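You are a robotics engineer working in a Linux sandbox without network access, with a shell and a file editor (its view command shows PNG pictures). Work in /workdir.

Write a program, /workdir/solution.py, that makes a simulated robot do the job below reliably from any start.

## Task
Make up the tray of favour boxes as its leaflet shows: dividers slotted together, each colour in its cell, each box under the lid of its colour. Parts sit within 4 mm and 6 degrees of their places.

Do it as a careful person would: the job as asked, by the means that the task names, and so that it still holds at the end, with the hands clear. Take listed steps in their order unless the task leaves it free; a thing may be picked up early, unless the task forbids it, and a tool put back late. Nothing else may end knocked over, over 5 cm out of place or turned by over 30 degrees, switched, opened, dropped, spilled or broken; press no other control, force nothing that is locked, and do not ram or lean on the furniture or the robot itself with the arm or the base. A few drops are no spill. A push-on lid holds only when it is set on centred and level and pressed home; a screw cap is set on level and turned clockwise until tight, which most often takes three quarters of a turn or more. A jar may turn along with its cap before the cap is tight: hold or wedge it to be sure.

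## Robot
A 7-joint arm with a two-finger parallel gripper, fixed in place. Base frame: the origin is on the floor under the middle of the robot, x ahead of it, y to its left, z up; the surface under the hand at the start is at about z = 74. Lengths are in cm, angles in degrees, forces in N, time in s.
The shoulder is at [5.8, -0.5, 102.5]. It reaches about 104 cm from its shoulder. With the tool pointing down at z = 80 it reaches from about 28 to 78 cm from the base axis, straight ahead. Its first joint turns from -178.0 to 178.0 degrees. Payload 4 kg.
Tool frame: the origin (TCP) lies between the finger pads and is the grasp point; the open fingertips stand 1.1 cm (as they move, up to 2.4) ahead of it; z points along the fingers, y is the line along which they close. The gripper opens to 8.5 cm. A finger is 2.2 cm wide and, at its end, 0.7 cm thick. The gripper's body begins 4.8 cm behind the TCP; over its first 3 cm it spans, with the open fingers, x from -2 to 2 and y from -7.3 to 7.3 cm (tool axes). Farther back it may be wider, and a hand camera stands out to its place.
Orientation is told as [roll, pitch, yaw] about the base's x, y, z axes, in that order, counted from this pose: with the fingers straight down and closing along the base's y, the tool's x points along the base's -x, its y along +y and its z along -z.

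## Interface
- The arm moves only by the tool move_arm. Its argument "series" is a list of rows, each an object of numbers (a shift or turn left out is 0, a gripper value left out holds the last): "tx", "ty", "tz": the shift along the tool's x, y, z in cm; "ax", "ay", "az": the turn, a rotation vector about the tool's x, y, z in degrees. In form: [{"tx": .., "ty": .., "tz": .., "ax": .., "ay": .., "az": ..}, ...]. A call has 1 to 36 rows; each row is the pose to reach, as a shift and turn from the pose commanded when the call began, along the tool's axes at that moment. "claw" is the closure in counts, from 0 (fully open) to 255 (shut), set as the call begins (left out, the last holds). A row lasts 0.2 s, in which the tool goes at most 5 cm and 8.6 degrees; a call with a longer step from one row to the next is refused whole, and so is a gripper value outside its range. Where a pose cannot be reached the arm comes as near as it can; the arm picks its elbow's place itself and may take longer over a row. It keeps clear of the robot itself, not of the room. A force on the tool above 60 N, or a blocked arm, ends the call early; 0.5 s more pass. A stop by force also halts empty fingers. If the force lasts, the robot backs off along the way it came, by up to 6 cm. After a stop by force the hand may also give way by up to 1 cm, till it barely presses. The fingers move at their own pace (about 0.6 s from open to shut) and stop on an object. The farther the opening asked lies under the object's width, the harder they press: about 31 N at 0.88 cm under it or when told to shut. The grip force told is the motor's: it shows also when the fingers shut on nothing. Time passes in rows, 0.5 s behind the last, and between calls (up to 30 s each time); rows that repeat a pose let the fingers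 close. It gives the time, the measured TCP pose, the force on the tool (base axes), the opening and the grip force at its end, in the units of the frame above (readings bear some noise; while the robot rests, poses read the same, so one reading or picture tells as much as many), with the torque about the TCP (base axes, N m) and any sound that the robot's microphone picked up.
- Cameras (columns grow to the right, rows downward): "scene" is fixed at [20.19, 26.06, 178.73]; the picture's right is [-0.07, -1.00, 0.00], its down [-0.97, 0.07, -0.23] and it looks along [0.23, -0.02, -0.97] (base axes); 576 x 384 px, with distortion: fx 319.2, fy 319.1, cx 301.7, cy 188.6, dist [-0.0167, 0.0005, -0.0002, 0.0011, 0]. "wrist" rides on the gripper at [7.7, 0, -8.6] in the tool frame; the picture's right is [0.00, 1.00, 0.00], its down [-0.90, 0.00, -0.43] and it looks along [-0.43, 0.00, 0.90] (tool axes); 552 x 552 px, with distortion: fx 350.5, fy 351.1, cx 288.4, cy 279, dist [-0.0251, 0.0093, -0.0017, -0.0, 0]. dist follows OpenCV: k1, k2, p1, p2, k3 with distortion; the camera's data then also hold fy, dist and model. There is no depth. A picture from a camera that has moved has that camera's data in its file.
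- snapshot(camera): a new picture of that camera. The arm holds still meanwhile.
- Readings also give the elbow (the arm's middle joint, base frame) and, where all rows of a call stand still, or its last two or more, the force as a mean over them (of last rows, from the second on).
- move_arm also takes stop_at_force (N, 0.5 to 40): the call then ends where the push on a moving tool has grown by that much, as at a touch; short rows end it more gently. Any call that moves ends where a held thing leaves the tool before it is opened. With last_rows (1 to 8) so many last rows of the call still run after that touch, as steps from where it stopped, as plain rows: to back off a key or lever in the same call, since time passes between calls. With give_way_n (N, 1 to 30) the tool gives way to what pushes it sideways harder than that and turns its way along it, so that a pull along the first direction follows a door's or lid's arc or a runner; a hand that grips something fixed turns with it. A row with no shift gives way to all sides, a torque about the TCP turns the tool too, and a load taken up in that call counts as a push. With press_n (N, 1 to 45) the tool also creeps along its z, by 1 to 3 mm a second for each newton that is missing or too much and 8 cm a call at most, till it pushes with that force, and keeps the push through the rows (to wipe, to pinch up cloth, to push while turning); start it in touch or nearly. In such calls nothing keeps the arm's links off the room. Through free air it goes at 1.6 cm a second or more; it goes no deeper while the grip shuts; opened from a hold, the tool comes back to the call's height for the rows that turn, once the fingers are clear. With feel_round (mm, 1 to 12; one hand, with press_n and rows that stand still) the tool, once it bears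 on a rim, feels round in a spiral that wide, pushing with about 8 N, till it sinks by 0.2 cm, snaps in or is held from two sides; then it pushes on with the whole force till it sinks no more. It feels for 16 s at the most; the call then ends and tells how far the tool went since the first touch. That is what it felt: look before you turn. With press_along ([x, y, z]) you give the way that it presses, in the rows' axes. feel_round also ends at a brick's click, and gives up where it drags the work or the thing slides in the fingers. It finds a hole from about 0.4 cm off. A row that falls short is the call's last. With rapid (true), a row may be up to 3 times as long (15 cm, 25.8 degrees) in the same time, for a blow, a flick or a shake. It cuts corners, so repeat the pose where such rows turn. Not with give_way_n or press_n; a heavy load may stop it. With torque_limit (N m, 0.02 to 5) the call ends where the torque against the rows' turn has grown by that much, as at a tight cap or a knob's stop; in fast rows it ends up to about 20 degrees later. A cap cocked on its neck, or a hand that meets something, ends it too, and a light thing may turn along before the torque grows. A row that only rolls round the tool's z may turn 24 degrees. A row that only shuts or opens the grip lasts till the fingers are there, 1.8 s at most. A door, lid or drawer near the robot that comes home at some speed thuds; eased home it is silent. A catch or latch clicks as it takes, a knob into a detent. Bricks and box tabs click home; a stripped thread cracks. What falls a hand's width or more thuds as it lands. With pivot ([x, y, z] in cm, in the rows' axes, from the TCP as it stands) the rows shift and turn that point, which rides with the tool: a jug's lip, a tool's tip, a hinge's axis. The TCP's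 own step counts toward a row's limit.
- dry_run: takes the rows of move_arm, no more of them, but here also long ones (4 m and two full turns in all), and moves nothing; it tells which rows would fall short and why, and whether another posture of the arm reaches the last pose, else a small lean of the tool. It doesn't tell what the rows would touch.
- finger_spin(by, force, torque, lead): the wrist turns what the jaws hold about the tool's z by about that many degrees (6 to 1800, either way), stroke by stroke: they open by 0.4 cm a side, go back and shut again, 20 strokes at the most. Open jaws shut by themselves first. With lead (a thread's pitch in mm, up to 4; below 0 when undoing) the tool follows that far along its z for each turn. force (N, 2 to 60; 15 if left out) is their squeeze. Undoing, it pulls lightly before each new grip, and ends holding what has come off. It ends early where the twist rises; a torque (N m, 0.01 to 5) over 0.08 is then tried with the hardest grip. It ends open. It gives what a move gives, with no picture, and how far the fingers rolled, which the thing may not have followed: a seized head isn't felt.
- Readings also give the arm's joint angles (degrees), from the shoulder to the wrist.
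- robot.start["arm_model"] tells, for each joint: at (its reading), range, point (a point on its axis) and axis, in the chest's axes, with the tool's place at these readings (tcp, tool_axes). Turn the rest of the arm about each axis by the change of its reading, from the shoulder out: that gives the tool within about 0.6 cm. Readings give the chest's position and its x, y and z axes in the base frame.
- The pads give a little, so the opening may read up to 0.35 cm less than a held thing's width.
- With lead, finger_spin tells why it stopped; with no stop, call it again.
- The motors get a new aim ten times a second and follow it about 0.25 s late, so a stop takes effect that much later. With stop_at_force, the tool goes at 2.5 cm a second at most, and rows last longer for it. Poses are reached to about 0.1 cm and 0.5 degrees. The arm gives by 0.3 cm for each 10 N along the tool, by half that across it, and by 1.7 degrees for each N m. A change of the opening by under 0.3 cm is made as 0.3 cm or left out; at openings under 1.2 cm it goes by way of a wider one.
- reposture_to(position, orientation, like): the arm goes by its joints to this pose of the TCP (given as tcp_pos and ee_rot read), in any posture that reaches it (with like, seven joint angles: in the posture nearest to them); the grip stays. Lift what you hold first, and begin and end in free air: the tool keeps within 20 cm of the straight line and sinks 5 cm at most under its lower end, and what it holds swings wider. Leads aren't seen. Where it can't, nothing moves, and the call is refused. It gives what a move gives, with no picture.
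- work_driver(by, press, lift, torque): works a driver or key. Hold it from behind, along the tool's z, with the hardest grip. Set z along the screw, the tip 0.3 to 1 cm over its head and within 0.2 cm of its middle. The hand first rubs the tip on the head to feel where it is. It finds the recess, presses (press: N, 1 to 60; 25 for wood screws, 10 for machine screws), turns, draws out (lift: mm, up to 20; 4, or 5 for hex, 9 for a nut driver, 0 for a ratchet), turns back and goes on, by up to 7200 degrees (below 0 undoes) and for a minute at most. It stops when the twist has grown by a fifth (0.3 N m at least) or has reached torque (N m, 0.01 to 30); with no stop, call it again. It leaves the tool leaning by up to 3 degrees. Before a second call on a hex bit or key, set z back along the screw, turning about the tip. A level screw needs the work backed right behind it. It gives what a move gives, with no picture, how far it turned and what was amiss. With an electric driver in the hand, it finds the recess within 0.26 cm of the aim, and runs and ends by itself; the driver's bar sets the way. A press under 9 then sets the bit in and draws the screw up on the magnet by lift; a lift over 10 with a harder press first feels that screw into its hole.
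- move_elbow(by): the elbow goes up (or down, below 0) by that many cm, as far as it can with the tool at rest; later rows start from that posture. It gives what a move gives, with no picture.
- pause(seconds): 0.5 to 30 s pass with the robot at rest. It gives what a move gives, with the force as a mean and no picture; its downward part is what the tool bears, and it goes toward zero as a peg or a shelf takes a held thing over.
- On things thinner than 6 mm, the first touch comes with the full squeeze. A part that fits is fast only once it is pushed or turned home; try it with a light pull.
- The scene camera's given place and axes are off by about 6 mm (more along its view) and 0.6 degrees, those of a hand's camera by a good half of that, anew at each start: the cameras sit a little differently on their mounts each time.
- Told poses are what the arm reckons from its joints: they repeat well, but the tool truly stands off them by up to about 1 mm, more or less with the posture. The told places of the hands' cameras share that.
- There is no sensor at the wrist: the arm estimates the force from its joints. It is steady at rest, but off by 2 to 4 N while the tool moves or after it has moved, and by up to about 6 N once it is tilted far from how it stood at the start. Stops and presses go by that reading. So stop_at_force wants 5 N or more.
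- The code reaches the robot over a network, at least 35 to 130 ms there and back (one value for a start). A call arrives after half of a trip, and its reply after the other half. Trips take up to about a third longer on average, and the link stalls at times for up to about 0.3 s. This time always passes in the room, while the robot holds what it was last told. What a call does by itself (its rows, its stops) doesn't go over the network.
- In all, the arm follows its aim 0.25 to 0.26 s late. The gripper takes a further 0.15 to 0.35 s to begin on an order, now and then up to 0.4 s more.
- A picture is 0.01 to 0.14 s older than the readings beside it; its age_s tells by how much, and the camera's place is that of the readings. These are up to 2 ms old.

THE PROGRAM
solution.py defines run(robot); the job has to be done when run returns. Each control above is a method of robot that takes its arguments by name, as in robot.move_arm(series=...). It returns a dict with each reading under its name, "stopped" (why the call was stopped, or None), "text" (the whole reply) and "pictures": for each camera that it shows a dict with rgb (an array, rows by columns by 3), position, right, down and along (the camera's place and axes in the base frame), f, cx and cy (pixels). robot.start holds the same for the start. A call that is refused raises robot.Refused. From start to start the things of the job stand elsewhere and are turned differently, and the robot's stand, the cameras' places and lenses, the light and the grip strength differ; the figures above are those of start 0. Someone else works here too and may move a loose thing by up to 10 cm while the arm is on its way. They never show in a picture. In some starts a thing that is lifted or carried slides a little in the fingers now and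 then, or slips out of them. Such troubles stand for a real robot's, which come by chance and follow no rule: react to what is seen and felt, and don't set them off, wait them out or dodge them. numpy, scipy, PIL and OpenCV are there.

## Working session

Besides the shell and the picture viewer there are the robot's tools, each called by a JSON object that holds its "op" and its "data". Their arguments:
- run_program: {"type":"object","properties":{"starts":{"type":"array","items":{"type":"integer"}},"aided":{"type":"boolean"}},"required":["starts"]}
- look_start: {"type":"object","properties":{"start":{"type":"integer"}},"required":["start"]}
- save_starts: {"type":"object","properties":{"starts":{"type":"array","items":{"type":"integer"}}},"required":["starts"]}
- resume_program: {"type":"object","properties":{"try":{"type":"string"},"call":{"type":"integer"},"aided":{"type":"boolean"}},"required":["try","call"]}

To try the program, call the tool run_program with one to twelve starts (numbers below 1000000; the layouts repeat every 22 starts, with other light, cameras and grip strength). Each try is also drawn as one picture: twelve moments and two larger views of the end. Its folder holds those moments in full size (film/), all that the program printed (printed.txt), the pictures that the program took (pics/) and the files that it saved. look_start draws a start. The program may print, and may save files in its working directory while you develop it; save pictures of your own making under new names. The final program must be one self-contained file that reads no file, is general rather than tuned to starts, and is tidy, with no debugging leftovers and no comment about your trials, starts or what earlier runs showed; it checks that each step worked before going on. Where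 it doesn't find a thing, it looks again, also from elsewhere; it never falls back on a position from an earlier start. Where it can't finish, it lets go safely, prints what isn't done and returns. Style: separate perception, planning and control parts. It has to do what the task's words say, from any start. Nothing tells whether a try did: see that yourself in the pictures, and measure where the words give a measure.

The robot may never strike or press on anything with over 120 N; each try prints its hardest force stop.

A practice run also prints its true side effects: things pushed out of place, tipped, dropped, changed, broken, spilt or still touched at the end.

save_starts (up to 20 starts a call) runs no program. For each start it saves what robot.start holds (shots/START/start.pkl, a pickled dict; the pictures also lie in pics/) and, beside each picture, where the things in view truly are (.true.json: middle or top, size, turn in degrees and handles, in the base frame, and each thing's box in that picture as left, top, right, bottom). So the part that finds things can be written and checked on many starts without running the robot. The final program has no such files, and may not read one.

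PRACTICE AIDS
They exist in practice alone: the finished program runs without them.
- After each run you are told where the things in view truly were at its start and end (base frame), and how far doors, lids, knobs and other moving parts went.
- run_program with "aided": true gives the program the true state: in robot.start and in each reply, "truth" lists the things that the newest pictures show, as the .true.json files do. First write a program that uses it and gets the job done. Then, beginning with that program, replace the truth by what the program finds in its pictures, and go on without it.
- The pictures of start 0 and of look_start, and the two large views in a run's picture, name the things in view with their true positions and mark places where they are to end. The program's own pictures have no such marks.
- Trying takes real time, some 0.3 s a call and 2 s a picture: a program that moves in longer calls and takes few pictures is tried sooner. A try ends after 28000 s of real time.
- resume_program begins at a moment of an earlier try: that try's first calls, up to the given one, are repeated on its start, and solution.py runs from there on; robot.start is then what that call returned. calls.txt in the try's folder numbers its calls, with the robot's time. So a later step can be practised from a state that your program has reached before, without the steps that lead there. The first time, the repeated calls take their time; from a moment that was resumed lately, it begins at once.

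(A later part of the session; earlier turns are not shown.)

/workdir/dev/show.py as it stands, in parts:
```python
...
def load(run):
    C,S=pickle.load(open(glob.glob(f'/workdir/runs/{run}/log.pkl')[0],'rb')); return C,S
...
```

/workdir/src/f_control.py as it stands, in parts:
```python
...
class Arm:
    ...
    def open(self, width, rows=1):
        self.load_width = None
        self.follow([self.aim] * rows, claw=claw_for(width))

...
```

View /workdir/tmp/m1.png

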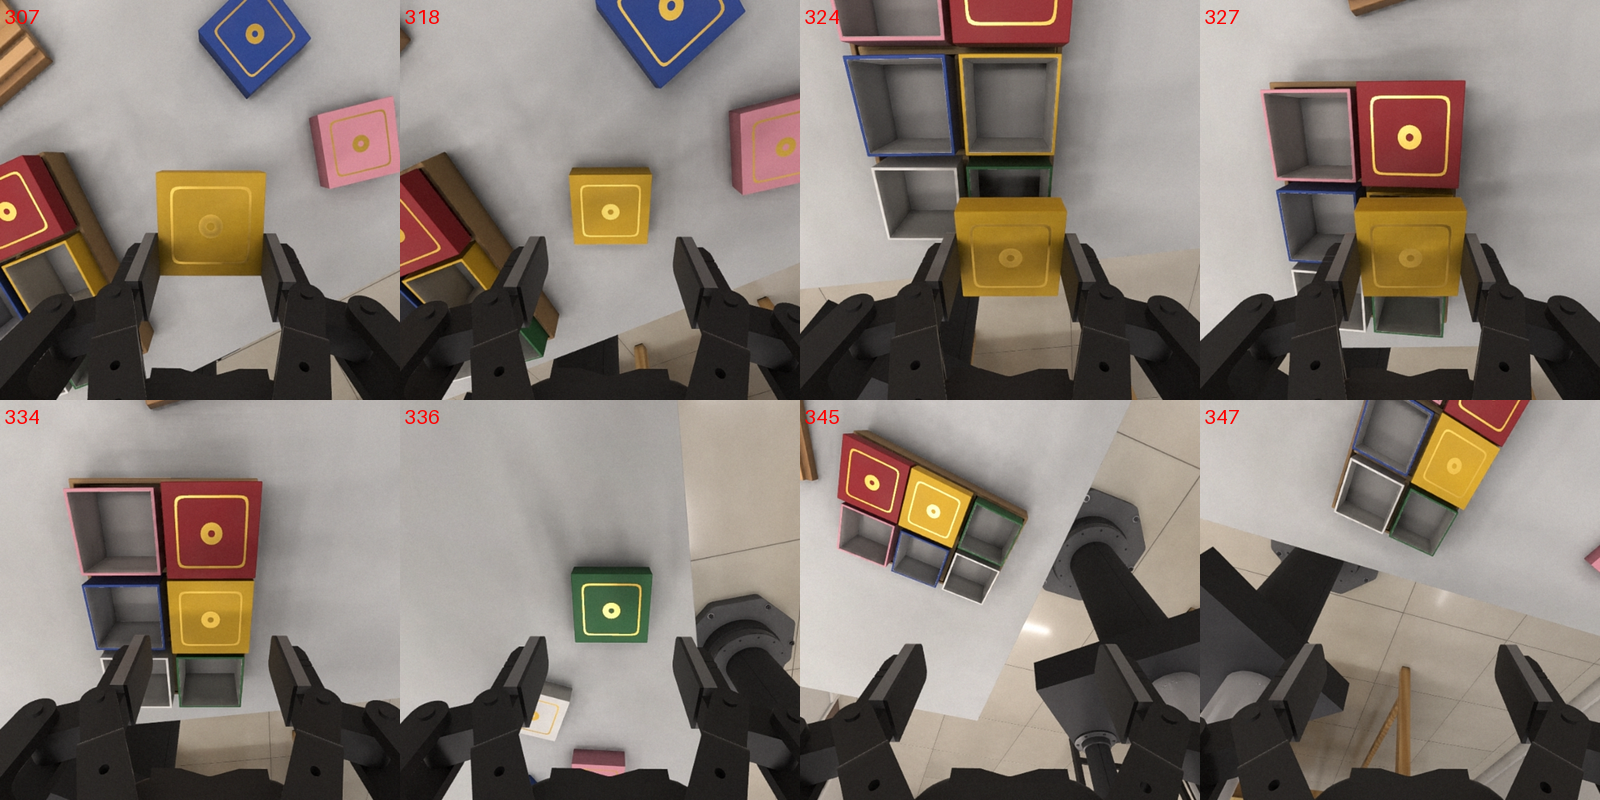

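```bash
cd /workdir && wc -l src/*; cat src/f_control.py
```

```text
   357 src/a_model.py
   197 src/b_vision.py
   221 src/c_detect.py
   200 src/c_fallen.py
   301 src/d_world.py
   509 src/e_plan.py
   145 src/f_control.py
   472 src/g_job.py
  2402 total


# ======================================================================================
# Control: the arm and its gripper
# ======================================================================================

SQUEEZE = 0.3    # how far under a part's width the jaws are driven
TOUCH = 5.0    # N


class Setback(Exception):
    """A step did not work out; it may be tried again."""


class Dropped(Setback):
    """The jaws have lost their load."""


def claw_for(opening):
    return int(np.clip(round(255 * (1 - opening / FULL_OPENING)), 0, 255))


class Arm:
    """Moves the tool to poses in the base frame, and keeps track of the pose last commanded."""

    def __init__(self, robot):
        self.robot = robot
        self.reading = robot.start
        self.aim = self.pose
        self.load_width = None
        self.tool_in_camera = told_camera(robot.start["pictures"]["wrist"]).inverse() @ self.pose

    @property
    def pose(self):
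        turned = Rotation.from_euler("xyz", self.reading["ee_rot"], degrees=True).as_matrix()
        return Pose(self.reading["tcp_pos"], turned @ TOOL_DOWN)

    @property
    def opening(self):
        return self.reading["grip_width"]

    @property
    def wrist_turn(self):
        turn_ = wrist_turn(self.aim)
        return turn_ + 360 * round((self.reading["joint angles"][6] - turn_) / 360)

    def follow(self, poses, **options):
        """Runs through the poses; returns False if a touch that was asked for ended the move early."""
        for first in range(0, len(poses), 20):
            part = poses[first:first + 20]
            steps = [self.aim.inverse() @ pose for pose in part]
            rows = [np.r_[step.t, Rotation.from_matrix(step.R).as_rotvec(degrees=True)].tolist() for step in steps]
            try:
                self.reading = self.robot.move_arm(
                    series=[dict(zip(("tx", "ty", "tz", "ax", "ay", "az"), row)) for row in rows], **options)
            except self.robot.Refused as refusal:
                raise Setback(f"a move was refused ({refusal})") from refusal
            stopped = self.reading["stopped"]
            self.take_stock(part[-1], stopped)
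            if self.load_width and (self.opening < self.load_width - 0.18 or "left the tool" in (stopped or "")):
                self.load_width = None
                raise Dropped("the jaws are empty")
            if stopped and "stop_at_force" in options:
                return False
            if stopped or np.linalg.norm(self.aim.t - part[-1].t) > 2.5 or self.aim.angle_to(part[-1]) > 8:
                raise Setback(f"the arm did not get to its goal ({stopped or 'out of reach'})")
        return True

    def take_stock(self, asked, stopped):
        """Works out what is now commanded: what was asked, unless the readings say otherwise."""
        pose = self.pose
        slack = np.array([0.15, 0.15, 0.0 if stopped else 0.15 + 0.04 * abs(self.reading["wrist_force"][2])])
        position = pose.t + np.clip(asked.t - pose.t, -slack, slack)
        far = np.linalg.norm(asked.t[:2] - pose.t[:2]) > 0.5
        self.aim = Pose(pose.t if far else position, asked.R if asked.angle_to(pose) < 1.0 else pose.R)

    def move(self, goal, pace=PACE):
        self.follow(path_between(self.aim, goal, self.wrist_turn, pace))

    def assume_posture(self, pose):
        """Goes by the joints to an upright pose, in the usual posture; returns False if that is refused."""
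        orientation = Rotation.from_matrix(pose.R @ TOOL_DOWN).as_euler("xyz", degrees=True)
        try:
            self.reading = self.robot.reposture_to(position=pose.t.tolist(), orientation=orientation.tolist(),
                                                   like=usual_posture(pose))
        except self.robot.Refused:
            return False
        self.aim = self.pose
        return True

    def settle(self, goal, tolerance):
        """Moves to the goal and corrects by the readings; returns by how much the aim had to be off it."""
        aim = goal
        for _ in range(3):
            self.move(aim, 2.5)
            error = np.cross(goal.R[:, 2], np.cross(goal.t - self.pose.t, goal.R[:, 2]))
            note('settle', error, self.pose.angle_to(goal))
            if np.linalg.norm(error) < tolerance:
                break
            aim = aim.shifted(0.6 * np.clip(error, -0.2, 0.2))
        if np.linalg.norm(goal.t - self.pose.t) > 0.4 or self.pose.angle_to(goal) > 2.5:
            raise Setback("the arm cannot hold the pose")
        return self.aim.t - goal.t

    def feel(self, stations, step=0.15, force=TOUCH):
        """Goes slowly through the stations; returns False if it touched something on the way.

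        The force is only an estimate, so a touch counts once a second attempt has got no farther.
        """
        path = [self.aim]
        for station in stations:
            a, b = path[-1], station
            turning = Rotation.from_matrix(a.R.T @ b.R).as_rotvec()
            count = int(np.ceil(max(np.linalg.norm(b.t - a.t) / step, a.angle_to(b) / 1.5, 0.1)))
            path += [Pose(a.t + k * (b.t - a.t), a.R @ Rotation.from_rotvec(k * turning).as_matrix())
                     for k in np.arange(1, count + 1) / count]
        path, stop = path[1:], None
        for _ in range(4):
            if self.follow(path, stop_at_force=force):
                note('feel', stop is None or 'second', self.pose.t - path[-1].t, self.reading['wrist_force'])
                return True
            here = self.pose
            note('feel', False, self.pose.t - path[-1].t, self.reading['wrist_force'])
            path = path[np.argmin([np.linalg.norm(p.t - here.t) + 0.05 * p.angle_to(here) for p in path]):]
            if np.linalg.norm(path[-1].t - here.t) < 0.2 or stop and np.linalg.norm(stop.t - here.t) < 0.2:
                break
            stop = here
        return False

    def grip(self, width):
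        """Shuts the jaws on a part of that width, and checks that they hold it."""
        self.load_width = width
        self.follow([self.aim], claw=claw_for(width - SQUEEZE))
        note('gripped', self.opening, self.reading['gripper_force'])
        if self.opening > width + 0.35:
            raise Setback("the part is not square in the jaws")

    def open(self, width, rows=1):
        self.load_width = None
        self.follow([self.aim] * rows, claw=claw_for(width))

    def picture(self):
        """(the hand camera's picture, the hand as a body)"""
        picture = self.robot.snapshot(camera="wrist")["pictures"]["wrist"]
        return picture, Body(hand_shape(self.opening), told_camera(picture) @ self.tool_in_camera)
```

```bash
cd /workdir && cat src/g_job.py
```

```text
# ======================================================================================
# The job
# ======================================================================================

PATIENCE = 14    # setbacks, and picks, that are put up with for each part


class Unfinished(Exception):
    """The job cannot be taken any further."""


class Job:
    def __init__(self, robot):
        self.arm = Arm(robot)
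        self.table = Table()
        self.steps = {}
        self.carried = None    # the name of the part in the fingers
        self.grasp = self.held = None    # that part in the tool's frame: as it was taken, and as last seen
        self.setbacks = collections.Counter()
        self.picks = collections.Counter()
        self.presses = collections.Counter()
        self.random = np.random.default_rng(0)

    # ---- Getting about and looking ----

    def room(self, *but):
        table = self.table
        return Room(table.bodies(*but), table.leaflet, table.ground, uncertain=not self.steps or bool(table.lost))

    def whim(self, name):
        """Noise for the planner's ratings, so that a way that has failed is not simply repeated."""
        return lambda: self.random.normal(0, 0.1 * min(self.setbacks[name], 5))

    def travel(self, goal, opening=None):
        """Rises clear of the parts, then goes to the goal (or to above it, if that is low)."""
        arm, room = self.arm, self.room()
        start = room.aloft(arm.aim, arm.opening, self.held)
        if start.t[2] > arm.aim.t[2] + 0.3:
            arm.move(start if reachable(start, 1) else drawn_in(start, 66), 1.5)
        width = opening or arm.opening
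        path = room.route(arm.aim, room.aloft(goal, width, self.held), arm.wrist_turn, width, self.held)
        arm.follow(path, **({"claw": claw_for(opening)} if opening else {}))

    def look_from(self, pose, opening=None):
        self.travel(pose, opening)
        return View(*self.arm.picture(), self.table.mount)

    def tour(self, poses):
        """Pictures from as many of the poses as the arm gets to."""
        views = []
        for pose in poses:
            with contextlib.suppress(Setback):
                views.append(self.look_from(pose, FULL_OPENING))
        return views

    def inspect(self, point, distance=28):
        return self.tour(inspection_poses(point, distance, self.room()))

    # ---- Getting to know the table ----

    def get_ready(self):
        """Raises the open hand, and brings the arm into its usual posture if it stands in another."""
        arm = self.arm
        with contextlib.suppress(Setback):
            self.travel(Pose((*arm.aim.t[:2], TABLE_Z + 34), arm.aim.R), FULL_OPENING)
        for pose in posture_poses(arm.aim):
            if not is_usual(arm.reading["joint angles"], arm.aim):
                arm.assume_posture(pose)
        note('posture', arm.reading["joint angles"], arm.aim.t)

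    def survey(self):
        """Reads the leaflet, calibrates the camera and finds everything on the table."""
        table = self.table
        views, rough = [], []

        def add_views(poses):
            for view in self.tour(poses):
                views.append(view)
                rough.extend(sweep(view, (TRAY, BOX, LID), UNCALIBRATED))
            return [sighting for sighting in rough if sighting.body.shape is TRAY]

        trays = add_views(survey_poses()) or add_views([pose.turned("z", 90) for pose in survey_poses()])
        if not trays:
            raise Unfinished("the tray was not found")
        tray = max(trays, key=lambda sighting: sighting.merit).body
        colour_plan = self.study_leaflet(tray)
        self.travel(tool_pose(np.r_[tray.middle[:2], TABLE_Z + 34], azimuth(tray.middle) - 180))
        for height in (11, 14):
            add_views(calibration_poses(tray, height))
            table.mount, scatter = calibrate(views, rough)
            if scatter < 0.7:
                break
        table.take_in(views, ("tray", "rack") + BOXES + LIDS)
        table.ground = [body.pose.t[:2] for body in table.bodies() + [tray]]
        if "rack" in table.parts:
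            table.take_in_dividers(views)
        self.steps = assembly_steps(colour_plan)
        for name in ("tray", "rack", *self.steps):
            if name not in table.parts:
                table.lost[name] = table.parts.get("rack", tray).middle if name in DIVIDERS else tray.middle
        note('survey', table.mount, scatter, len(table.parts))

    def study_leaflet(self, tray):
        """Finds the leaflet; returns the colours of the cells, back row first."""
        readings = []
        for pose in leaflet_poses(tray):
            facing = azimuth(pose.t)
            readings += [read_leaflet(view, around(facing, 88, TABLE_Z), facing - 90) for view in self.tour([pose])]
            if readings and readings[-1][0] > 0.7:
                break
        merit, board, colour_plan = max(readings, key=lambda reading: reading[0], default=(0, None, None))
        note('leaflet', merit, colour_plan, board and board.t, board and board.yaw)
        if merit < 0.35:
            raise Unfinished("the leaflet could not be read")
        self.table.leaflet = Body(LEAFLET, board)
        return colour_plan

    def review_dividers(self, views):
        """Measures the dividers in the tray anew while they have play, since a knock may turn them."""
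        table = self.table
        if "tray" not in table.lost and not self.row_is_filled():
            for name in DIVIDERS:
                if name in table.lost or self.is_within(name, LODGED):
                    table.see_seated(views, name, self.place_of(name))

    def search_at(self, name, point, enough):
        """Looks for a lost thing round one place, closer if there is a lead; returns (credit, place)."""
        table, credit = self.table, 0.0
        for distance, reach in ((28, 13), (22, 5)):
            views = self.inspect(point, distance)
            if len(views) < 2:
                break
            table.review(views, ["tray", "rack"])
            self.review_dividers(views)
            if name in table.lost:
                credit, point = table.rediscover(views, name, point, reach, enough)
            if name not in table.lost:
                table.review(views, [other for other in self.steps if other != name and not self.in_place(other)])
                self.square_up(name)
            if name not in table.lost or credit < 0.42:
                break
        return credit, point

    def find(self, name):
        """Looks for a lost thing where it should be, then all over the table, and last at the best lead."""
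        table, leads = self.table, []
        for point in search_points(table.lost[name], self.room()):
            leads.append(self.search_at(name, point, 0.6))
            if name not in table.lost:
                return
        self.search_at(name, max(leads, key=lambda lead: lead[0])[1], 0.46)
        if name in table.lost:
            raise Unfinished(f"the {name} was not found")

    def confirm(self, view, name, reach, freedom=RESTING):
        load = [self.held.carried(view.hand.pose)] if self.held else []
        if not self.table.see([view], name, reach, load, freedom):
            self.table.doubt(name)
            raise Setback(f"the {name} is not where it should be")

    def place_of(self, name):
        return place_of(name, self.steps, self.table.parts)

    def is_within(self, name, limits):
        table = self.table
        return (name in table.parts and name not in table.lost and "tray" in table.parts
                and sits_at(table.parts[name], self.place_of(name), limits))

    def row_is_filled(self):
        """Whether enough boxes are in to keep the dividers in line."""
        return sum(map(self.in_place, BOXES)) >= 3

    def in_place(self, name):
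        if name not in DIVIDERS or self.row_is_filled():
            return self.is_within(name, CONFINED)
        crossed = any(self.is_within(short, LODGED) for short in DIVIDERS[1:])
        return self.is_within(name, SLOTTED if crossed else UNSUPPORTED)

    def square_up(self, name):
        """Takes the noise out of the height and tilt of a part that sits in its place."""
        if name in self.steps and self.in_place(name):
            self.table.parts[name] = levelled(self.table.parts[name], self.place_of(name).t[2])

    # ---- Handling a part ----

    def plan_grip(self, name):
        return choose_grip(self.table.parts[name], self.room(name), self.whim(name))

    def fetch(self, name, grip):
        """Takes a part into the fingers."""
        arm, table = self.arm, self.table
        planned = table.parts[name]
        view = self.look_from((planned.pose @ grip.on_part).backed(HOVER), grip.opening)
        self.confirm(view, name, 0.6)
        if np.linalg.norm(table.parts[name].middle - planned.middle) > 0.3:
            raise Setback(f"the {name} has shifted")
        goal = table.parts[name].pose @ grip.on_part
        if np.linalg.norm(arm.aim.t - goal.backed(HOVER).t) > 0.5:
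            arm.move(goal.backed(HOVER), 2.0)
        offset = arm.settle(goal.backed(READY), 0.08)
        free = arm.feel([goal.backed(-0.35 * grip.by_edges).shifted(offset)], 0.2 if grip.by_edges else 0.4)
        if goal.local(arm.pose.t)[2] < -0.3:
            table.doubt(name)
            raise Setback(f"the fingers met something beside the {name}")
        if grip.by_edges and not free:
            arm.move(arm.aim.backed(0.15))
        miss = arm.pose.local(goal.t) * (1, 0, 1)
        self.grasp = self.held = Held(grip.held.shape, grip.held.pose.shifted(miss), grip.held.width)
        self.carried = name
        self.picks[name] += 1
        del table.parts[name]
        arm.grip(grip.held.width)

    def check_hold(self, view):
        """Measures the held part anew; returns it as a body in the base frame."""
        tool = view.hand.pose
        sighting = see_in_hand(view, self.grasp.carried(tool))
        note('in hand', sighting, self.grasp.carried(tool))
        if sighting.support < 0.55:
            raise Setback(f"the {self.carried} does not sit in the fingers as it should")
        self.held = Held(self.held.shape, tool.inverse() @ sighting.body.pose, self.held.width)
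        return sighting.body

    def let_go(self, pose):
        """Opens the jaws on a part that is to stay at this pose, and draws back; a divider first comes to rest."""
        arm, held = self.arm, self.held
        self.table.enter(self.carried, Body(held.shape, pose))
        self.carried = self.grasp = self.held = None
        if held.width == DIVIDER_THICKNESS:
            arm.open(0.8, 5)
        arm.open(held.width + (1.6 if held.width == DIVIDER_THICKNESS else 0.9))
        arm.move(arm.aim.backed(READY), 1.0)

    def record_drop(self):
        """Notes where to look for a dropped part, and doubts a lone long divider that it may have knocked over."""
        table, middle = self.table, self.held.carried(self.arm.pose).middle
        if self.left_to_do()[:2] == list(DIVIDERS[1:]) and table.parts[DIVIDERS[0]].distance(middle[None]) < 10:
            table.doubt(DIVIDERS[0])
        table.lost[self.carried] = middle
        self.carried = self.grasp = self.held = None

    def sight_stand(self, rest):
        """Looks at the box, if any, that a part is to be laid on; returns the rest as that box truly stands."""
        for name, stand in self.table.stands().items():
            if stand.distance(rest.cloud()) < 0.5:
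                over_stand = Pose(stand.middle, self.held.tool_for(rest.pose).R)
                self.confirm(self.look_from(over_stand @ Pose((-2, 6, 0))), name, 0.6)
                return rest.carried(self.table.parts[name].pose @ stand.pose.inverse())
        return rest

    def put_down(self):
        """Sets the held part down on a free place, as nearly upright as this grip allows."""
        arm, table, name = self.arm, self.table, self.carried
        rest = choose_rest(self.held, self.room(), table.stands().values(), arm.aim.t, self.whim(name))
        if rest is None:
            raise Setback(f"there is no room to put the {name} down")
        rest = self.sight_stand(rest)
        view = self.look_from(self.held.tool_for(rest.pose))
        with contextlib.suppress(Setback):
            self.check_hold(view)
        goal = self.held.tool_for(rest.pose)
        arm.settle(goal.raised(1.5), 0.08)
        arm.feel([goal.raised(-0.1 if self.held.width == DIVIDER_HEIGHT else -0.6)])
        early = arm.pose.t[2] - goal.t[2] > 0.8
        self.let_go(rest.pose)
        if early:
            table.doubt(name)

    def plan_entry(self):
        name = self.carried
        place = self.place_of(name)
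        entry = choose_entry(self.held, place, self.room(), self.whim(name))
        if entry is None:
            raise Setback(f"the {name} cannot be brought to its place with this grip")
        return entry, place

    def seen_in_place(self, view, name, load):
        """Whether the picture shows the tray, or a part that has been set into it, where it should be."""
        if name == "tray":
            return self.table.see([view], name, 0.5, load)
        return self.table.see([view], name, 0.25, load) and self.in_place(name)

    def sight_place(self):
        """Looks at the held part and at its place, following the tray if it has been pushed aside.

        Returns the way in.
        """
        table, name = self.table, self.carried
        for attempt in range(2):
            if attempt:
                view = self.look_from(self.arm.aim.raised(14))
                table.see_loaded_tray([view], [self.held.carried(view.hand.pose)], radius=20)
            entry, place = self.plan_entry()
            view = self.look_from(outlook(self.held.tool_for(entry.seated(place)), self.held.shape, self.room()))
            load = [self.check_hold(view)]
            if name in LIDS:
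                table.see_loaded_tray([view], load)
            missing = next((other for other in references(name) if not self.seen_in_place(view, other, load)), None)
            if not missing:
                return entry
        table.doubt(missing)
        raise Setback(f"the {missing} is not where it should be")

    def deliver(self):
        """Sets the held part into its place, and checks that it sits there."""
        arm, name = self.arm, self.carried
        entry = self.sight_place()
        place = self.place_of(name)
        path = entry.tool_path(self.held, place)
        self.travel(path[0])
        offset = arm.settle(path[0], 0.05)
        self.check_hold(View(*arm.picture(), self.table.mount))
        if np.linalg.norm(entry.tool_path(self.held, place)[0].t - path[0].t) > 0.25:
            raise Setback(f"the {name} has slid in the fingers")
        goal = self.held.tool_for(entry.seated(place))
        if not arm.feel([pose.shifted(offset * (0.5, 0.5, 0)) for pose in path[1:]]):
            self.table.doubt("tray")
            raise Setback(f"the {name} caught at the mouth of its place")
        arm.feel([Pose((*arm.aim.t[:2], goal.t[2] + entry.fall), arm.aim.R)])
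        note('placed', name, entry.corner, entry.fall, arm.pose.t - goal.t, arm.reading['wrist_force'])
        if arm.pose.t[2] - goal.t[2] > max(entry.fall + 0.25, entry.depth - 0.95):
            self.table.doubt("tray")
            raise Setback(f"the {name} caught on its way in")
        if name in DIVIDERS[1:] and arm.pose.t[2] - goal.t[2] > entry.fall + 0.25:
            self.confirm(View(*arm.picture(), self.table.mount), DIVIDERS[0], 0.25)
        self.let_go(entry.seated(place))
        view = self.look_from(goal.raised(4) @ Pose((0, 4 * (name in DIVIDERS), 0)))
        self.table.see_loaded_tray([view])
        self.confirm(view, name, 0.3, RESTING if name in DIVIDERS else UNSETTLED)
        if not self.in_place(name):
            self.table.doubt(name)
            raise Setback(f"the {name} does not sit in its place")
        self.square_up(name)

    def worth_pressing(self, name):
        limits = SUNK if name == DIVIDERS[0] else LODGED
        return name in DIVIDERS and self.presses[name] < 3 and self.is_within(name, limits)

    def press_home(self, name, grip):
        """Puts right a divider that stands askew or high in the tray; a short one that resists is taken out."""
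        arm, place = self.arm, self.place_of(name)
        moves = ways_home(self.table.parts[name], place)
        self.fetch(name, grip)
        self.presses[name] += 1
        stations = [move @ arm.aim for move in moves]
        arm.feel(stations, 0.1, 2 * TOUCH)
        if name == DIVIDERS[0] or arm.pose.t[2] - stations[-1].t[2] < 0.4:
            self.let_go(place)
            self.table.doubt(name)

    def drag_free(self, name):
        """Rests the shut fingers on a part that they cannot get round, and draws it a little way."""
        arm, table = self.arm, self.table
        drag = choose_drag(table.parts[name], self.room(name), self.whim(name))
        if drag is None:
            raise Unfinished(f"the {name} is out of reach")
        pose, shift = drag
        self.confirm(self.look_from(pose.backed(HOVER), FULL_OPENING), name, 0.6)
        arm.open(0.0)
        table.doubt(name)
        arm.feel([pose.raised(1.5), pose.raised(-1.2)], 0.2)
        if np.linalg.norm((table.parts[name].middle - self.place_of(name).t)[:2]) > 0.5:
            arm.feel([arm.aim.raised(-0.05).shifted(shift)], force=2 * TOUCH)
        raise Setback(f"the {name} had to be worked free")

    def jumble(self):
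        """The dividers in the tray, topmost first, if they have to come out before the long one can go in."""
        inside = [name for name in DIVIDERS if name in self.table.in_tray()]
        slotted = self.worth_pressing(DIVIDERS[0]) and all(self.is_within(name, LODGED) for name in inside)
        if slotted or self.in_place(DIVIDERS[0]) or set(inside) <= {DIVIDERS[0]}:
            return []
        return sorted(inside, key=lambda name: -self.table.parts[name].middle[2])

    def take_out(self, names):
        """Takes the first of the parts that the fingers can get round."""
        for name in names:
            grip = self.plan_grip(name)
            if grip:
                self.fetch(name, grip)
                return
        self.drag_free(names[0])

    def install(self, name):
        """Takes a part, and sets it into its place if the grip is good for that."""
        grip = self.plan_grip(name)
        note('=====', name, grip and (grip.picks, tool_angles(self.table.parts[name].pose @ grip.on_part), grip.opening))
        if grip is None:
            self.drag_free(name)
        elif self.worth_pressing(name):
            self.press_home(name, grip)
        else:
            self.fetch(name, grip)
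            if grip.picks == 0:
                self.deliver()

    # ---- The whole job ----

    def left_to_do(self):
        return [name for name in self.steps if not self.in_place(name)]

    def audit(self):
        """Looks at the finished tray from all sides; lids that are not seen to sit are put in doubt."""
        table = self.table
        views = self.inspect(table.parts["tray"].middle, 24)
        table.review(views, ["tray"])
        for name in LIDS:
            if not (table.see(views, name, 0.3, freedom=UNSETTLED) and self.in_place(name)):
                table.doubt(name)
            self.square_up(name)

    def act(self):
        """Does the next thing that the state of the table calls for; returns False when all is done."""
        table = self.table
        if self.carried:
            self.put_down()
        elif table.lost:
            self.find(next(iter(table.lost)))
        elif self.jumble():
            self.take_out(self.jumble())
        elif self.left_to_do():
            self.install(self.left_to_do()[0])
        else:
            self.audit()
            return bool(table.lost)
        return True

    def work(self):
        self.get_ready()
        self.survey()
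        for _ in range(PATIENCE * len(self.steps)):
            name = self.carried or (self.left_to_do() or ["tray"])[0]
            if max(self.setbacks[name], self.picks[name]) > PATIENCE:
                raise Unfinished(f"the {name} does not go into its place")
            try:
                if not self.act():
                    return
            except Setback as setback:
                note('SETBACK', name, setback)
                self.setbacks[name] += 1
                if isinstance(setback, Dropped):
                    self.record_drop()
        raise Unfinished("too many steps had to be repeated")

    def lower_here(self):
        """Lowers the held part onto whatever lies beneath it, and lets go."""
        arm = self.arm
        arm.feel([arm.aim.raised(TABLE_Z - lowest_point(arm.aim, arm.opening, self.held))], 0.4)
        self.let_go(self.held.carried(arm.pose).pose)

    def stand_down(self):
        """Puts down what is in the fingers, and takes the open hand up and away."""
        arm = self.arm
        for way in (self.put_down, self.put_down, self.lower_here):
            with contextlib.suppress(Setback):
                if arm.load_width:
                    way()
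        self.held = None
        with contextlib.suppress(Setback):
            self.travel(drawn_in(Pose((*arm.aim.t[:2], TABLE_Z + 24), arm.aim.R), 55), FULL_OPENING)


def run(robot):
    job = Job(robot)
    try:
        job.work()
        print("The tray is made up.")
    except Exception as trouble:
        undone = ", ".join(job.left_to_do()) if job.steps else "all parts"
        print(f"Stopped: {trouble}. Not in place: {undone}.")
    job.stand_down()
```

```bash
cd /workdir && sed -n 1,250p src/e_plan.py
```

```text
# ======================================================================================
# Planning: tool poses, reach and clearance
# ======================================================================================

UPPER_ARM, FOREARM, WRIST_LENGTH = 42.08, 31.43, 30.94    # the last: from the wrist's bend to the TCP
REACH = (26.0, 72.3)    # of the wrist's bend, from the shoulder
PACE = 4.0    # cm a row
HOVER, READY = 4.5, 2.2    # how far before a grip the hand stops to look, and starts to feel its way


def tool_pose(position, heading, pitch=0.0, roll=0.0):
    """Fingers down, the camera looking toward `heading`; pitch swings the tips that way too."""
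    return Pose(position, turn("z", heading) @ turn("y", -pitch) @ turn("x", roll) @ TOOL_DOWN)


def tool_angles(pose):
    heading, pitch, roll = Rotation.from_matrix(pose.R @ TOOL_DOWN).as_euler("ZYX", degrees=True)
    return np.array([heading, -pitch, roll])


def lean(pose):
    return 180 - pose.tilt


def azimuth(point):
    return bearing(point - SHOULDER)


def radius(point):
    return float(np.linalg.norm((point - SHOULDER)[:2]))


def around(azimuth_, radius_, z):
    return np.r_[SHOULDER[:2] + radius_ * turn("z", azimuth_)[:2, 0], z]


def wrist_turn(pose):
    """Roughly the last joint's angle at this pose: 0 with the camera on the side away from the robot."""
    return wrap(tool_angles(pose)[0] - azimuth(pose.t) + 180)


def usual_posture(pose):
    """Rough joint angles for an upright pose high over the table, with the whole arm in one vertical plane."""
    return [float(angle) for angle in (azimuth(pose.t), 25, 0, 70, 0, 85, wrist_turn(pose))]


def is_usual(joints, pose):
    """Whether shoulder and wrist are bent the way that the planning assumes, not over backward."""
    return abs(wrap(joints[0] - azimuth(pose.t))) < 80 and joints[5] > 0


def reachable(pose, allowance=0.0):
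    return REACH[0] < np.linalg.norm(pose.backed(WRIST_LENGTH).t - SHOULDER) < REACH[1] + allowance


def comfortable(pose, slack=0.0):
    """Whether the arm reaches the pose with its elbow up and the wrist neither straight nor at a stop."""
    if not reachable(pose, slack / 10):
        return False
    wrist = pose.backed(WRIST_LENGTH).t - SHOULDER
    span = np.linalg.norm(wrist)
    dip = np.arccos(min((FOREARM ** 2 + span ** 2 - UPPER_ARM ** 2) / (2 * FOREARM * span), 1))
    across = unit(np.cross(UP, wrist))
    forearm = Rotation.from_rotvec(dip * across).apply(wrist)
    hinge = np.cross(forearm, pose.R[:, 2])
    rough = wrist_turn(pose)
    last_joint = rough + wrap(bearing(hinge @ pose.R[:, [1, 0]] * [-1, 1]) - rough)
    return (12 - slack < angle_between(forearm, pose.R[:, 2]) < 108 + slack
            and angle_between(hinge, across) < 80 + slack and max(abs(rough), abs(last_joint)) < 160 + slack)


def path_between(start, goal, start_turn, pace):
    """Poses along a straight line, turning the way round that keeps the last joint off its stop."""
    a, b = tool_angles(start), tool_angles(goal)
    a[0] = azimuth(start.t) + start_turn - 180
    b[0] = azimuth(goal.t) + wrist_turn(goal) - 180
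    if abs(wrap(b[0] - a[0])) < 25:
        b[0] = a[0] + wrap(b[0] - a[0])
    turning = np.hypot(abs(b[0] - a[0]) + abs(b[2] - a[2]), b[1] - a[1])
    count = int(np.ceil(1.3 * max(np.linalg.norm(goal.t - start.t) / pace, turning / 7.5, 0.1)))
    share = np.arange(1, count + 1) / count
    share -= 0.3 * np.sin(2 * np.pi * share) / (2 * np.pi)
    return [tool_pose(start.t + k * (goal.t - start.t), *(a + k * (b - a))) for k in share]


def lowest_point(pose, opening, held=None):
    corners = hand_shape(opening, whole=True).corners
    if held:
        corners = np.vstack([corners, held.corners()])
    return pose.apply(corners)[:, 2].min()


def gap_to(pose, opening, points, enough):
    """The least distance between the hand at this pose and the points, or `enough` if it is more."""
    hand = hand_shape(opening, whole=True)
    local = pose.local(points)
    near = np.abs(local[:, 1]) < 7.5 + enough
    local = local[near & (local[:, 2] < 2.5 + enough) & (np.abs(local[:, 0] - 3) < 8.5 + enough)]
    return min(Body(hand, Pose()).distance(local), enough)


class Room:
    """The space over the table: the things in it, and the level at which the hand passes over them."""

    def __init__(self, bodies, leaflet, ground, uncertain):
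        self.bodies = bodies
        self.ground = ground
        self.leaflet = leaflet.cloud() if leaflet else np.zeros((0, 3))
        self.cloud = np.vstack([self.leaflet] + [body.cloud() for body in bodies])
        tops = [body.corners()[:, 2].max() for body in bodies]
        self.level = max(tops + [TABLE_Z + (9.0 if uncertain else 4.5)]) + 1.5

    def inset(self, point):
        """How far a point lies inside the part of the table on which things have been seen to stand."""
        return cv2.pointPolygonTest(cv2.convexHull(np.float32(self.ground)), point[:2], True)

    def about(self, point, reach):
        """The same room, with only what lies within reach of a point."""
        part = copy.copy(self)
        part.cloud = self.cloud[np.linalg.norm((self.cloud - point)[:, :2], axis=1) < reach]
        return part

    def clearance(self, pose, opening, enough=0.8):
        """The hand's room at this pose; the table's height is well known, so less will do there."""
        return min(gap_to(pose, opening, self.cloud, enough), 2 * (lowest_point(pose, opening) - TABLE_Z) - 0.15)

    def aloft(self, pose, opening, held=None):
        """The pose, raised if need be till the hand and its load pass over all the parts."""
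        return pose.raised(max(self.level - lowest_point(pose, opening, held), 0))

    def leeway(self, pose, opening, held):
        """The least clearance at a pose where a part is taken or left, and on the ways there and back."""
        closed = held.width
        stops = [(pose, opening), (pose, closed), (pose.backed(READY), opening), (pose.backed(HOVER), opening),
                 (self.aloft(pose.backed(HOVER), opening), opening), (self.aloft(pose, closed, held), closed)]
        least = np.inf
        for stop, width in stops:
            least = min(least, self.clearance(stop, width)) if least > 0 else least
        return least if least < 0 or all(comfortable(stop) for stop, _ in stops) else -1.0

    def route(self, start, goal, start_turn, opening, held):
        """A path between two poses that are aloft: within reach, and clear of the leaflet."""
        wanted = min(gap_to(pose, opening, self.leaflet, 2.7) for pose in (start, goal)) - 0.2
        rated = []
        for limit in (None, 68, 60, 52, 44):
            stations = [self.aloft(drawn_in(pose, limit), opening, held) for pose in (start, goal)] if limit else []
            path, turn_ = [start], start_turn
            for station in stations + [goal]:
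                path += path_between(path[-1], station, turn_, PACE)
                turn_ = wrist_turn(station)
            rise = max(self.level - 0.3 - lowest_point(pose, opening, held) for pose in path)
            if rise > 0:
                descent = path_between(goal.raised(rise), goal, turn_, PACE)
                path = [start] + [pose.raised(rise) for pose in path] + descent
            merit = min(gap_to(pose, opening, self.leaflet, wanted) for pose in path)
            merit -= 10 * (not all(reachable(pose, 0.8) for pose in path[1:]))
            merit -= 0.1 * (not all(comfortable(pose, 10) for pose in path[1:] if lean(pose) > 20))
            rated.append((merit, path[1:]))
            if merit >= wanted:
                break
        return max(rated, key=lambda pair: pair[0])[1]


def drawn_in(pose, limit):
    """The pose with an upright tool, no farther out than the limit."""
    return tool_pose(around(azimuth(pose.t), min(radius(pose.t), limit), pose.t[2]), tool_angles(pose)[0])


# ======================================================================================
# Planning: where to look from
# ======================================================================================


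def posture_poses(start):
    """Poses in free air at which the arm may change its posture."""
    turns = [azimuth(start.t) + extra for extra in (20, 0, 40, -20)]
    return [tool_pose(around(a, r, TABLE_Z + 36), a - 180) for r in (48, 40) for a in turns]


def survey_poses():
    """Poses high over the table, from which the hand's camera covers all that the arm can reach."""
    inner = [tool_pose(around(a, 50, TABLE_Z + 34), a - 180) for a in (70, 35, 0)]
    outer = [tool_pose(around(a, 66, TABLE_Z + 34), a - 180, -14) for a in (-20, 7, 34, 61)]
    return inner + outer


def leaflet_poses(tray):
    """Poses from which the camera faces the leaflet, which stands beyond the tray."""
    turns = [azimuth(tray.middle) + extra for extra in (-8, -28, 12, 32, 2, -18, 22, -45)]
    return [tool_pose(around(a, 66, TABLE_Z + 34), a - 180, -35) for a in turns]


def calibration_poses(tray, height):
    """Poses round the tray: turning the camera about the tool shows how it truly sits."""
    return [tool_pose(np.r_[tray.middle[:2], TABLE_Z + height + more], azimuth(tray.middle) + extra)
            for extra, more in ((-315, 7), (-225, 0), (-135, 7), (-45, 0))]


def inspection_poses(point, distance, room):
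    """Poses from which the camera sees a place from four sides, leaning out where the arm is too short."""
    point = np.r_[point[:2], TABLE_Z + 1]
    poses = []
    for extra in (-315, -225, -135, -45):
        for outward in (0, -8, 8, 16, 24, 32, 40, 48):
            R = turn("z", azimuth(point)) @ turn("y", -outward) @ turn("z", extra) @ turn("y", -10) @ TOOL_DOWN
            pose = room.aloft(Pose(point - R @ (CAMERA_IN_TOOL + distance * SIGHT_LINE), R), FULL_OPENING)
            if reachable(pose) and gap_to(pose, FULL_OPENING, room.leaflet, 3.0) == 3.0:
                poses.append(pose)
                break
    return poses


def search_points(first, room):
    """Places to look at for a thing: where it should be, then all over the known part of the table."""
    grid = [around(a, r, TABLE_Z) for r in (38, 52, 66, 80) for a in np.arange(-60, 120, np.degrees(16 / r))]
    grid = [point for point in grid if room.inset(point) > -12]
    return [first] + sorted(grid, key=lambda point: np.linalg.norm(point - first))


# ======================================================================================
# Planning: how to take a part, and how to put it down for a better grip
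# ======================================================================================

LEAN_LIMIT = 62.0
TOP_GRIP = {BOX: 0.9, LID: 0.7, LONG: 1.3, SHORT: 1.3}    # how far the fingertips reach down a part's sides
GRIP_SPOTS = {LONG: (0.0, -4.6, 4.6, -6.6, 6.6), SHORT: (1.8, -1.8, -4.0, 4.0)}    # along a divider; the first is best
ASKEW = (*range(-14, 15, 2), -22, 22, -30, 30, -35, 35)
OVERHANG = 0.85    # of a flat divider's top edge, beyond the box that it is laid on
PAD = np.array([(x, 0, -z) for x in np.arange(-1.0, 1.1, 0.2) for z in np.arange(0.1, 3.0, 0.2)])


class Held(Body):
    """A part in the tool's frame, with its width between the jaws."""

    def __init__(self, shape, pose, width):
        super().__init__(shape, pose)
        self.width = width

    def tool_for(self, part_pose):
        return part_pose @ self.pose.inverse()


@functools.cache
def rests(shape):
    """(picks still needed, pose, base height) for each way in which a part can be put down."""
    if shape in (BOX, LID):
        turns = [(1, np.eye(3))] + [(2, turn(axis, a)) for axis in "xy" for a in (-90, 90)] + [(3, turn("x", 180))]
        return [(picks, lying(shape, R), 0.0) for picks, R in turns]
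```

```bash
cd /workdir && sed -n 250,509p src/e_plan.py | grep -n "def outlook" -A70 | head -120; sed -n 250,509p src/e_plan.py | grep -n "def choose_entry" -A32
```

```text
230:def outlook(tool, shape, room):
231-    """Where the hand stops on its way to this pose, so that the camera sees past a box or lid.
232-
233-    Near the table's edge the part is kept over the tray.
234-    """
235-    if shape not in (BOX, LID):
236-        return tool
237-    far, near = (tool @ Pose((-back, 0, 0)) for back in (6.6, 2.4))
238-    return far if room.inset(far.t) > 2 else near
239-
240-
241-def choose_entry(held, place, room, whim):
242-    """The way in on which the fingers get lowest and the part disturbs its neighbours least; or None."""
243-    shape, near = held.shape, room.about(place.t, 25)
244-    tray = next(body for body in room.bodies if body.shape is TRAY)
245-    rivals = [body.cloud() for body in room.bodies if body.shape is shape is LID]
246-    rivals = np.vstack([np.zeros((0, 3))] + rivals)
247-    corners = itertools.product((-1, 1), (-1, 1) if shape in (BOX, LID) else (0,))
248-    rated = []
249-    for corner, spin in itertools.product(corners, range(0, 360, symmetry(shape))):
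250-        tool = held.tool_for(place.turned("z", spin))
251-        fall = next((h for h in np.arange(0, 1.5, 0.05)
252-                     if min(near.clearance(tool.raised(h), held.width + more) for more in (0, 0.6)) > 0.12), 1.5)
253-        entry = Entry(held, spin, corner, fall)
254-        path = entry.tool_path(held, place)
255-        if all(comfortable(pose, 4) for pose in path + [room.aloft(tool, held.width, held)]):
256-            fingers = min(near.clearance(pose, held.width, 0.3) for pose in path[:3])
257-            gap = min(Body(shape, place @ entry.stations[1]).distance(rivals), 0.4)
258-            shove = max(-tray.distance(Body(shape, place @ entry.stations[3]).corners()), 0)
259-            rated.append((2 * fingers + 2 * gap - shove - fall - 0.001 * abs(wrist_turn(tool)) + 0.3 * whim(), entry))
260-    return max(rated, key=lambda pair: pair[0])[1] if rated else None
241:def choose_entry(held, place, room, whim):
242-    """The way in on which the fingers get lowest and the part disturbs its neighbours least; or None."""
243-    shape, near = held.shape, room.about(place.t, 25)
244-    tray = next(body for body in room.bodies if body.shape is TRAY)
245-    rivals = [body.cloud() for body in room.bodies if body.shape is shape is LID]
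246-    rivals = np.vstack([np.zeros((0, 3))] + rivals)
247-    corners = itertools.product((-1, 1), (-1, 1) if shape in (BOX, LID) else (0,))
248-    rated = []
249-    for corner, spin in itertools.product(corners, range(0, 360, symmetry(shape))):
250-        tool = held.tool_for(place.turned("z", spin))
251-        fall = next((h for h in np.arange(0, 1.5, 0.05)
252-                     if min(near.clearance(tool.raised(h), held.width + more) for more in (0, 0.6)) > 0.12), 1.5)
253-        entry = Entry(held, spin, corner, fall)
254-        path = entry.tool_path(held, place)
255-        if all(comfortable(pose, 4) for pose in path + [room.aloft(tool, held.width, held)]):
256-            fingers = min(near.clearance(pose, held.width, 0.3) for pose in path[:3])
257-            gap = min(Body(shape, place @ entry.stations[1]).distance(rivals), 0.4)
258-            shove = max(-tray.distance(Body(shape, place @ entry.stations[3]).corners()), 0)
259-            rated.append((2 * fingers + 2 * gap - shove - fall - 0.001 * abs(wrist_turn(tool)) + 0.3 * whim(), entry))
260-    return max(rated, key=lambda pair: pair[0])[1] if rated else None
```

```bash
cd /workdir && python3 - <<'EOF'
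import json,numpy as np,cv2
d='runs/043_start420/pics/'
def cam(k):
    j=json.load(open(d+f'{k:03d}_wrist.json')); return j
j=cam(345); print({k:v for k,v in j.items()})
def ray(j,u,v):
    R=np.array([j['right'],j['down'],j['along']]).T
    r=R@np.array([(u-j['cx'])/j['f'],(v-j['cy'])/j['f'],1]); p=np.array(j['position'])
    return p+r*(74-p[2])/r[2]
s=552/400
print('edge',[ray(cam(347),u*s,v*s).round(1) for u,v in ((0,118),(400,236))],[ray(cam(336),u*s,v*s).round(1) for u,v in ((279,0),(296,240))])
# where the search was centred
for k in (345,347,350):
    j=cam(k); R=np.array([j['right'],j['down'],j['along']]).T
    # tool axes from camera
    C=np.array([[0,1,0],[-.90,0,-.43],[-.43,0,.90]]).T
    T=R@C.T
    print(k,(np.array(j['position'])+T@(28*np.array([-0.18,0,0.98]))).round(1))
EOF
```

```text
{'position': [52.28, 9.0, 101.28], 'right': [-0.4393, -0.8984, 0.0023], 'down': [-0.7344, 0.3606, 0.575], 'along': [-0.5173, 0.2508, -0.8182], 'f': 350.5, 'cx': 288.4, 'cy': 279.0, 'fy': 351.1, 'dist': [-0.0251, 0.0093, -0.0017, -0.0, 0], 'model': 'radial', 'age_s': 0.033}
edge [array([24.3, 24. , 74. ]), array([ 61.7, -13.4,  74. ])] [array([ 77. , -28.7,  74. ]), array([ 66.2, -17.9,  74. ])]
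345 [43.7 13.1 75.1]
347 [43.6 13.1 75.1]
350 [43.5 12.9 75.1]
```

```bash
cd /workdir && grep -n "def references" -B2 -A12 src/e_plan.py; grep -n "    def see(" -A28 src/d_world.py; grep -n "def see_loaded_tray" -A26 src/d_world.py; grep -n "class Entry" -B12 -A36 src/e_plan.py
```

```text
422-
423-
424:def references(name):
425-    """The things that a part's place is measured from."""
426-    return {LID: [name.replace("lid", "box")], SHORT: ["tray", "long divider"]}.get(shape_of(name), ["tray"])
427-
428-
429-def place_of(name, steps, parts):
430-    """A part's place, as the things that it fits onto truly stand."""
431-    place = parts["tray"].pose.raised(TRAY_WALL) @ steps[name]
432-    base = parts.get(references(name)[-1])
433-    if base and base.shape is BOX:
434-        return base.pose.raised(LID_SEAT)
435-    if base and base.shape is LONG:
436-        slots = place.local(base.pose.apply([(s * CELL_PITCH / 2, 0, 0) for s in (-1, 1)]))
210:    def see(self, views, name, reach, held=(), freedom=RESTING):
211-        """Looks for a thing near its known place and updates that; tells whether it was seen."""
212-        body = self.parts[name]
213-        others = neighbours(body, self.bodies(name)) + list(held)
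214-        sightings = [Sighting(view, track(view, body, reach, others, freedom), others) for view in views]
215-        for sighting in sightings: note(name, sighting, body)
216-        well_lit = body.pose.tilt < 1 and (body.shape is LID or body.pose.t[2] < TABLE_Z + 0.1)
217-        lenience = min(self.false_alarms[name], 3)
218-        good = [s for s in sightings if s.support > 0.7 - 0.07 * lenience
219-                and s.in_view > (0.1 if name == "tray" else 0.25 - 0.05 * lenience)
220-                and (s.colour in (None, paint_of(name)) or lenience or not well_lit)]
221-        if good:
222-            body = max(good, key=lambda s: s.support + 0.3 * s.in_view).body
223-            self.enter(name, refine([s.view for s in good], body, freedom, others) if len(good) > 1 else body)
224-        return bool(good)
225-
226-    def see_loaded_tray(self, views, held=(), radius=0.0):
227-        """Looks for the tray together with what stands in it: near its known place, or within the radius."""
228-        tray, names = self.parts["tray"], self.in_tray()
229-        load = [self.parts[name].carried(tray.pose.inverse()) for name in names if name != "tray"]
230-        shape = joined([Body(TRAY, Pose())] + [b for b in load if max(b.pose.tilt, abs(wrap(b.pose.yaw, 90))) < 6])
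231-        others = neighbours(tray, self.bodies(*names)) + list(held)
232-        guesses = [(view, tray.pose) for view in views]
233-        for view, height in itertools.product(views, (TRAY_HEIGHT, TRAY_WALL + BOX_HEIGHT) if radius else ()):
234-            guesses += [(view, Pose.flat(x, y, TABLE_Z, tray.pose.yaw + wrap(yaw - tray.pose.yaw, 180))) for x, y, yaw
235-                        in rectangles(view, TRAY_LENGTH, TRAY_WIDTH, TABLE_Z + height, tray.middle, radius, 2)]
236-        rated = []
237-        for view, pose in guesses:
238-            body = refine(views, search(view, Body(shape, pose), {0: 0.8, 1: 0.8, 5: 3}, others), RESTING, others)
226:    def see_loaded_tray(self, views, held=(), radius=0.0):
227-        """Looks for the tray together with what stands in it: near its known place, or within the radius."""
228-        tray, names = self.parts["tray"], self.in_tray()
229-        load = [self.parts[name].carried(tray.pose.inverse()) for name in names if name != "tray"]
230-        shape = joined([Body(TRAY, Pose())] + [b for b in load if max(b.pose.tilt, abs(wrap(b.pose.yaw, 90))) < 6])
231-        others = neighbours(tray, self.bodies(*names)) + list(held)
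232-        guesses = [(view, tray.pose) for view in views]
233-        for view, height in itertools.product(views, (TRAY_HEIGHT, TRAY_WALL + BOX_HEIGHT) if radius else ()):
234-            guesses += [(view, Pose.flat(x, y, TABLE_Z, tray.pose.yaw + wrap(yaw - tray.pose.yaw, 180))) for x, y, yaw
235-                        in rectangles(view, TRAY_LENGTH, TRAY_WIDTH, TABLE_Z + height, tray.middle, radius, 2)]
236-        rated = []
237-        for view, pose in guesses:
238-            body = refine(views, search(view, Body(shape, pose), {0: 0.8, 1: 0.8, 5: 3}, others), RESTING, others)
239-            rated.append((joint_support(views, body, others, 0.05) + 0.05 * (pose is tray.pose), body.pose))
240-        credit, pose = max(rated, key=lambda pair: pair[0], default=(0.0, None))
241-        note('loaded tray', credit, pose.t - tray.pose.t, pose.yaw - tray.pose.yaw, len(names), sorted(round(float(c), 2) for c, _ in rated) if radius else '')
242-        if credit > 0.5:
243-            self.enter("tray", Body(TRAY, pose))
244-        return credit > 0.5
245-
246-    def see_seated(self, views, name, place):
247-        """Looks for a divider that stands in its place, turned as far as the slots let it."""
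248-        body = Body(shape_of(name), place)
249-        others = neighbours(body, self.bodies(name))
250-        fits = [refine(views, track(view, body, 0.6, others, turn_reach=SLOT_PLAY), RESTING, others) for view in views]
251-        credit, body = max(((joint_support(views, fit, others, 0.3), fit) for fit in fits), key=lambda pair: pair[0])
252-        note('seated', name, credit, body.pose.t - place.t, wrap(body.pose.yaw - place.yaw, 180))
446-    """Whether a part is no farther off its place than the limits allow."""
447-    offset = place.local(body.pose.t)
448-    errors = (np.linalg.norm(offset[:2]), abs(twist_from(body, place)), abs(offset[2]), body.pose.tilt)
449-    return bool(np.less(errors, limits).all())
450-
451-
452-def ways_home(body, place):
453-    """The two moves, in the base frame, that seat a lodged divider: into line, then level and down."""
454-    line_up = Pose((*place.t[:2], 0.05)) @ Pose.flat(*body.pose.t[:2], 0, twist_from(body, place)).inverse()
455-    return line_up, Pose.flat(*place.t, (line_up @ body.pose).yaw) @ body.pose.inverse()
456-
457-
458:class Entry:
459-    """A way into a place: one corner dips in and meets the wall, then the part comes level and goes down."""
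460-
461-    def __init__(self, held, spin, corner, fall):
462-        self.spin, self.corner, self.fall = spin, np.array([*corner, 0.0]), fall
463-        self.depth, dip, lift, clear, meet = ENTRIES[held.shape]
464-        lever = self.corner * held.shape.size / 2
465-        dipped = Rotation.from_rotvec(np.cross(UP, lever) * dip / (lever @ lever)).as_matrix()
466-        level = max(-0.5, fall - self.depth)
467-        stations = [(clear, dip + 0.35, dipped), (clear, lift, dipped), (meet, lift, dipped),
468-                    (meet, level, np.eye(3)), (0, max(level - 0.1, fall - self.depth), np.eye(3))]
469-        self.stations = [Pose(shift * self.corner + (self.depth + z) * UP, R).turned("z", spin)
470-                         for shift, z, R in stations]
471-
472-    def tool_path(self, held, place):
473-        return [held.tool_for(place @ station) for station in self.stations]
474-
475-    def seated(self, place):
476-        return place.turned("z", self.spin)
477-
478-
479-def outlook(tool, shape, room):
480-    """Where the hand stops on its way to this pose, so that the camera sees past a box or lid.
481-
482-    Near the table's edge the part is kept over the tray.
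483-    """
484-    if shape not in (BOX, LID):
485-        return tool
486-    far, near = (tool @ Pose((-back, 0, 0)) for back in (6.6, 2.4))
487-    return far if room.inset(far.t) > 2 else near
488-
489-
490-def choose_entry(held, place, room, whim):
491-    """The way in on which the fingers get lowest and the part disturbs its neighbours least; or None."""
492-    shape, near = held.shape, room.about(place.t, 25)
493-    tray = next(body for body in room.bodies if body.shape is TRAY)
494-    rivals = [body.cloud() for body in room.bodies if body.shape is shape is LID]
```

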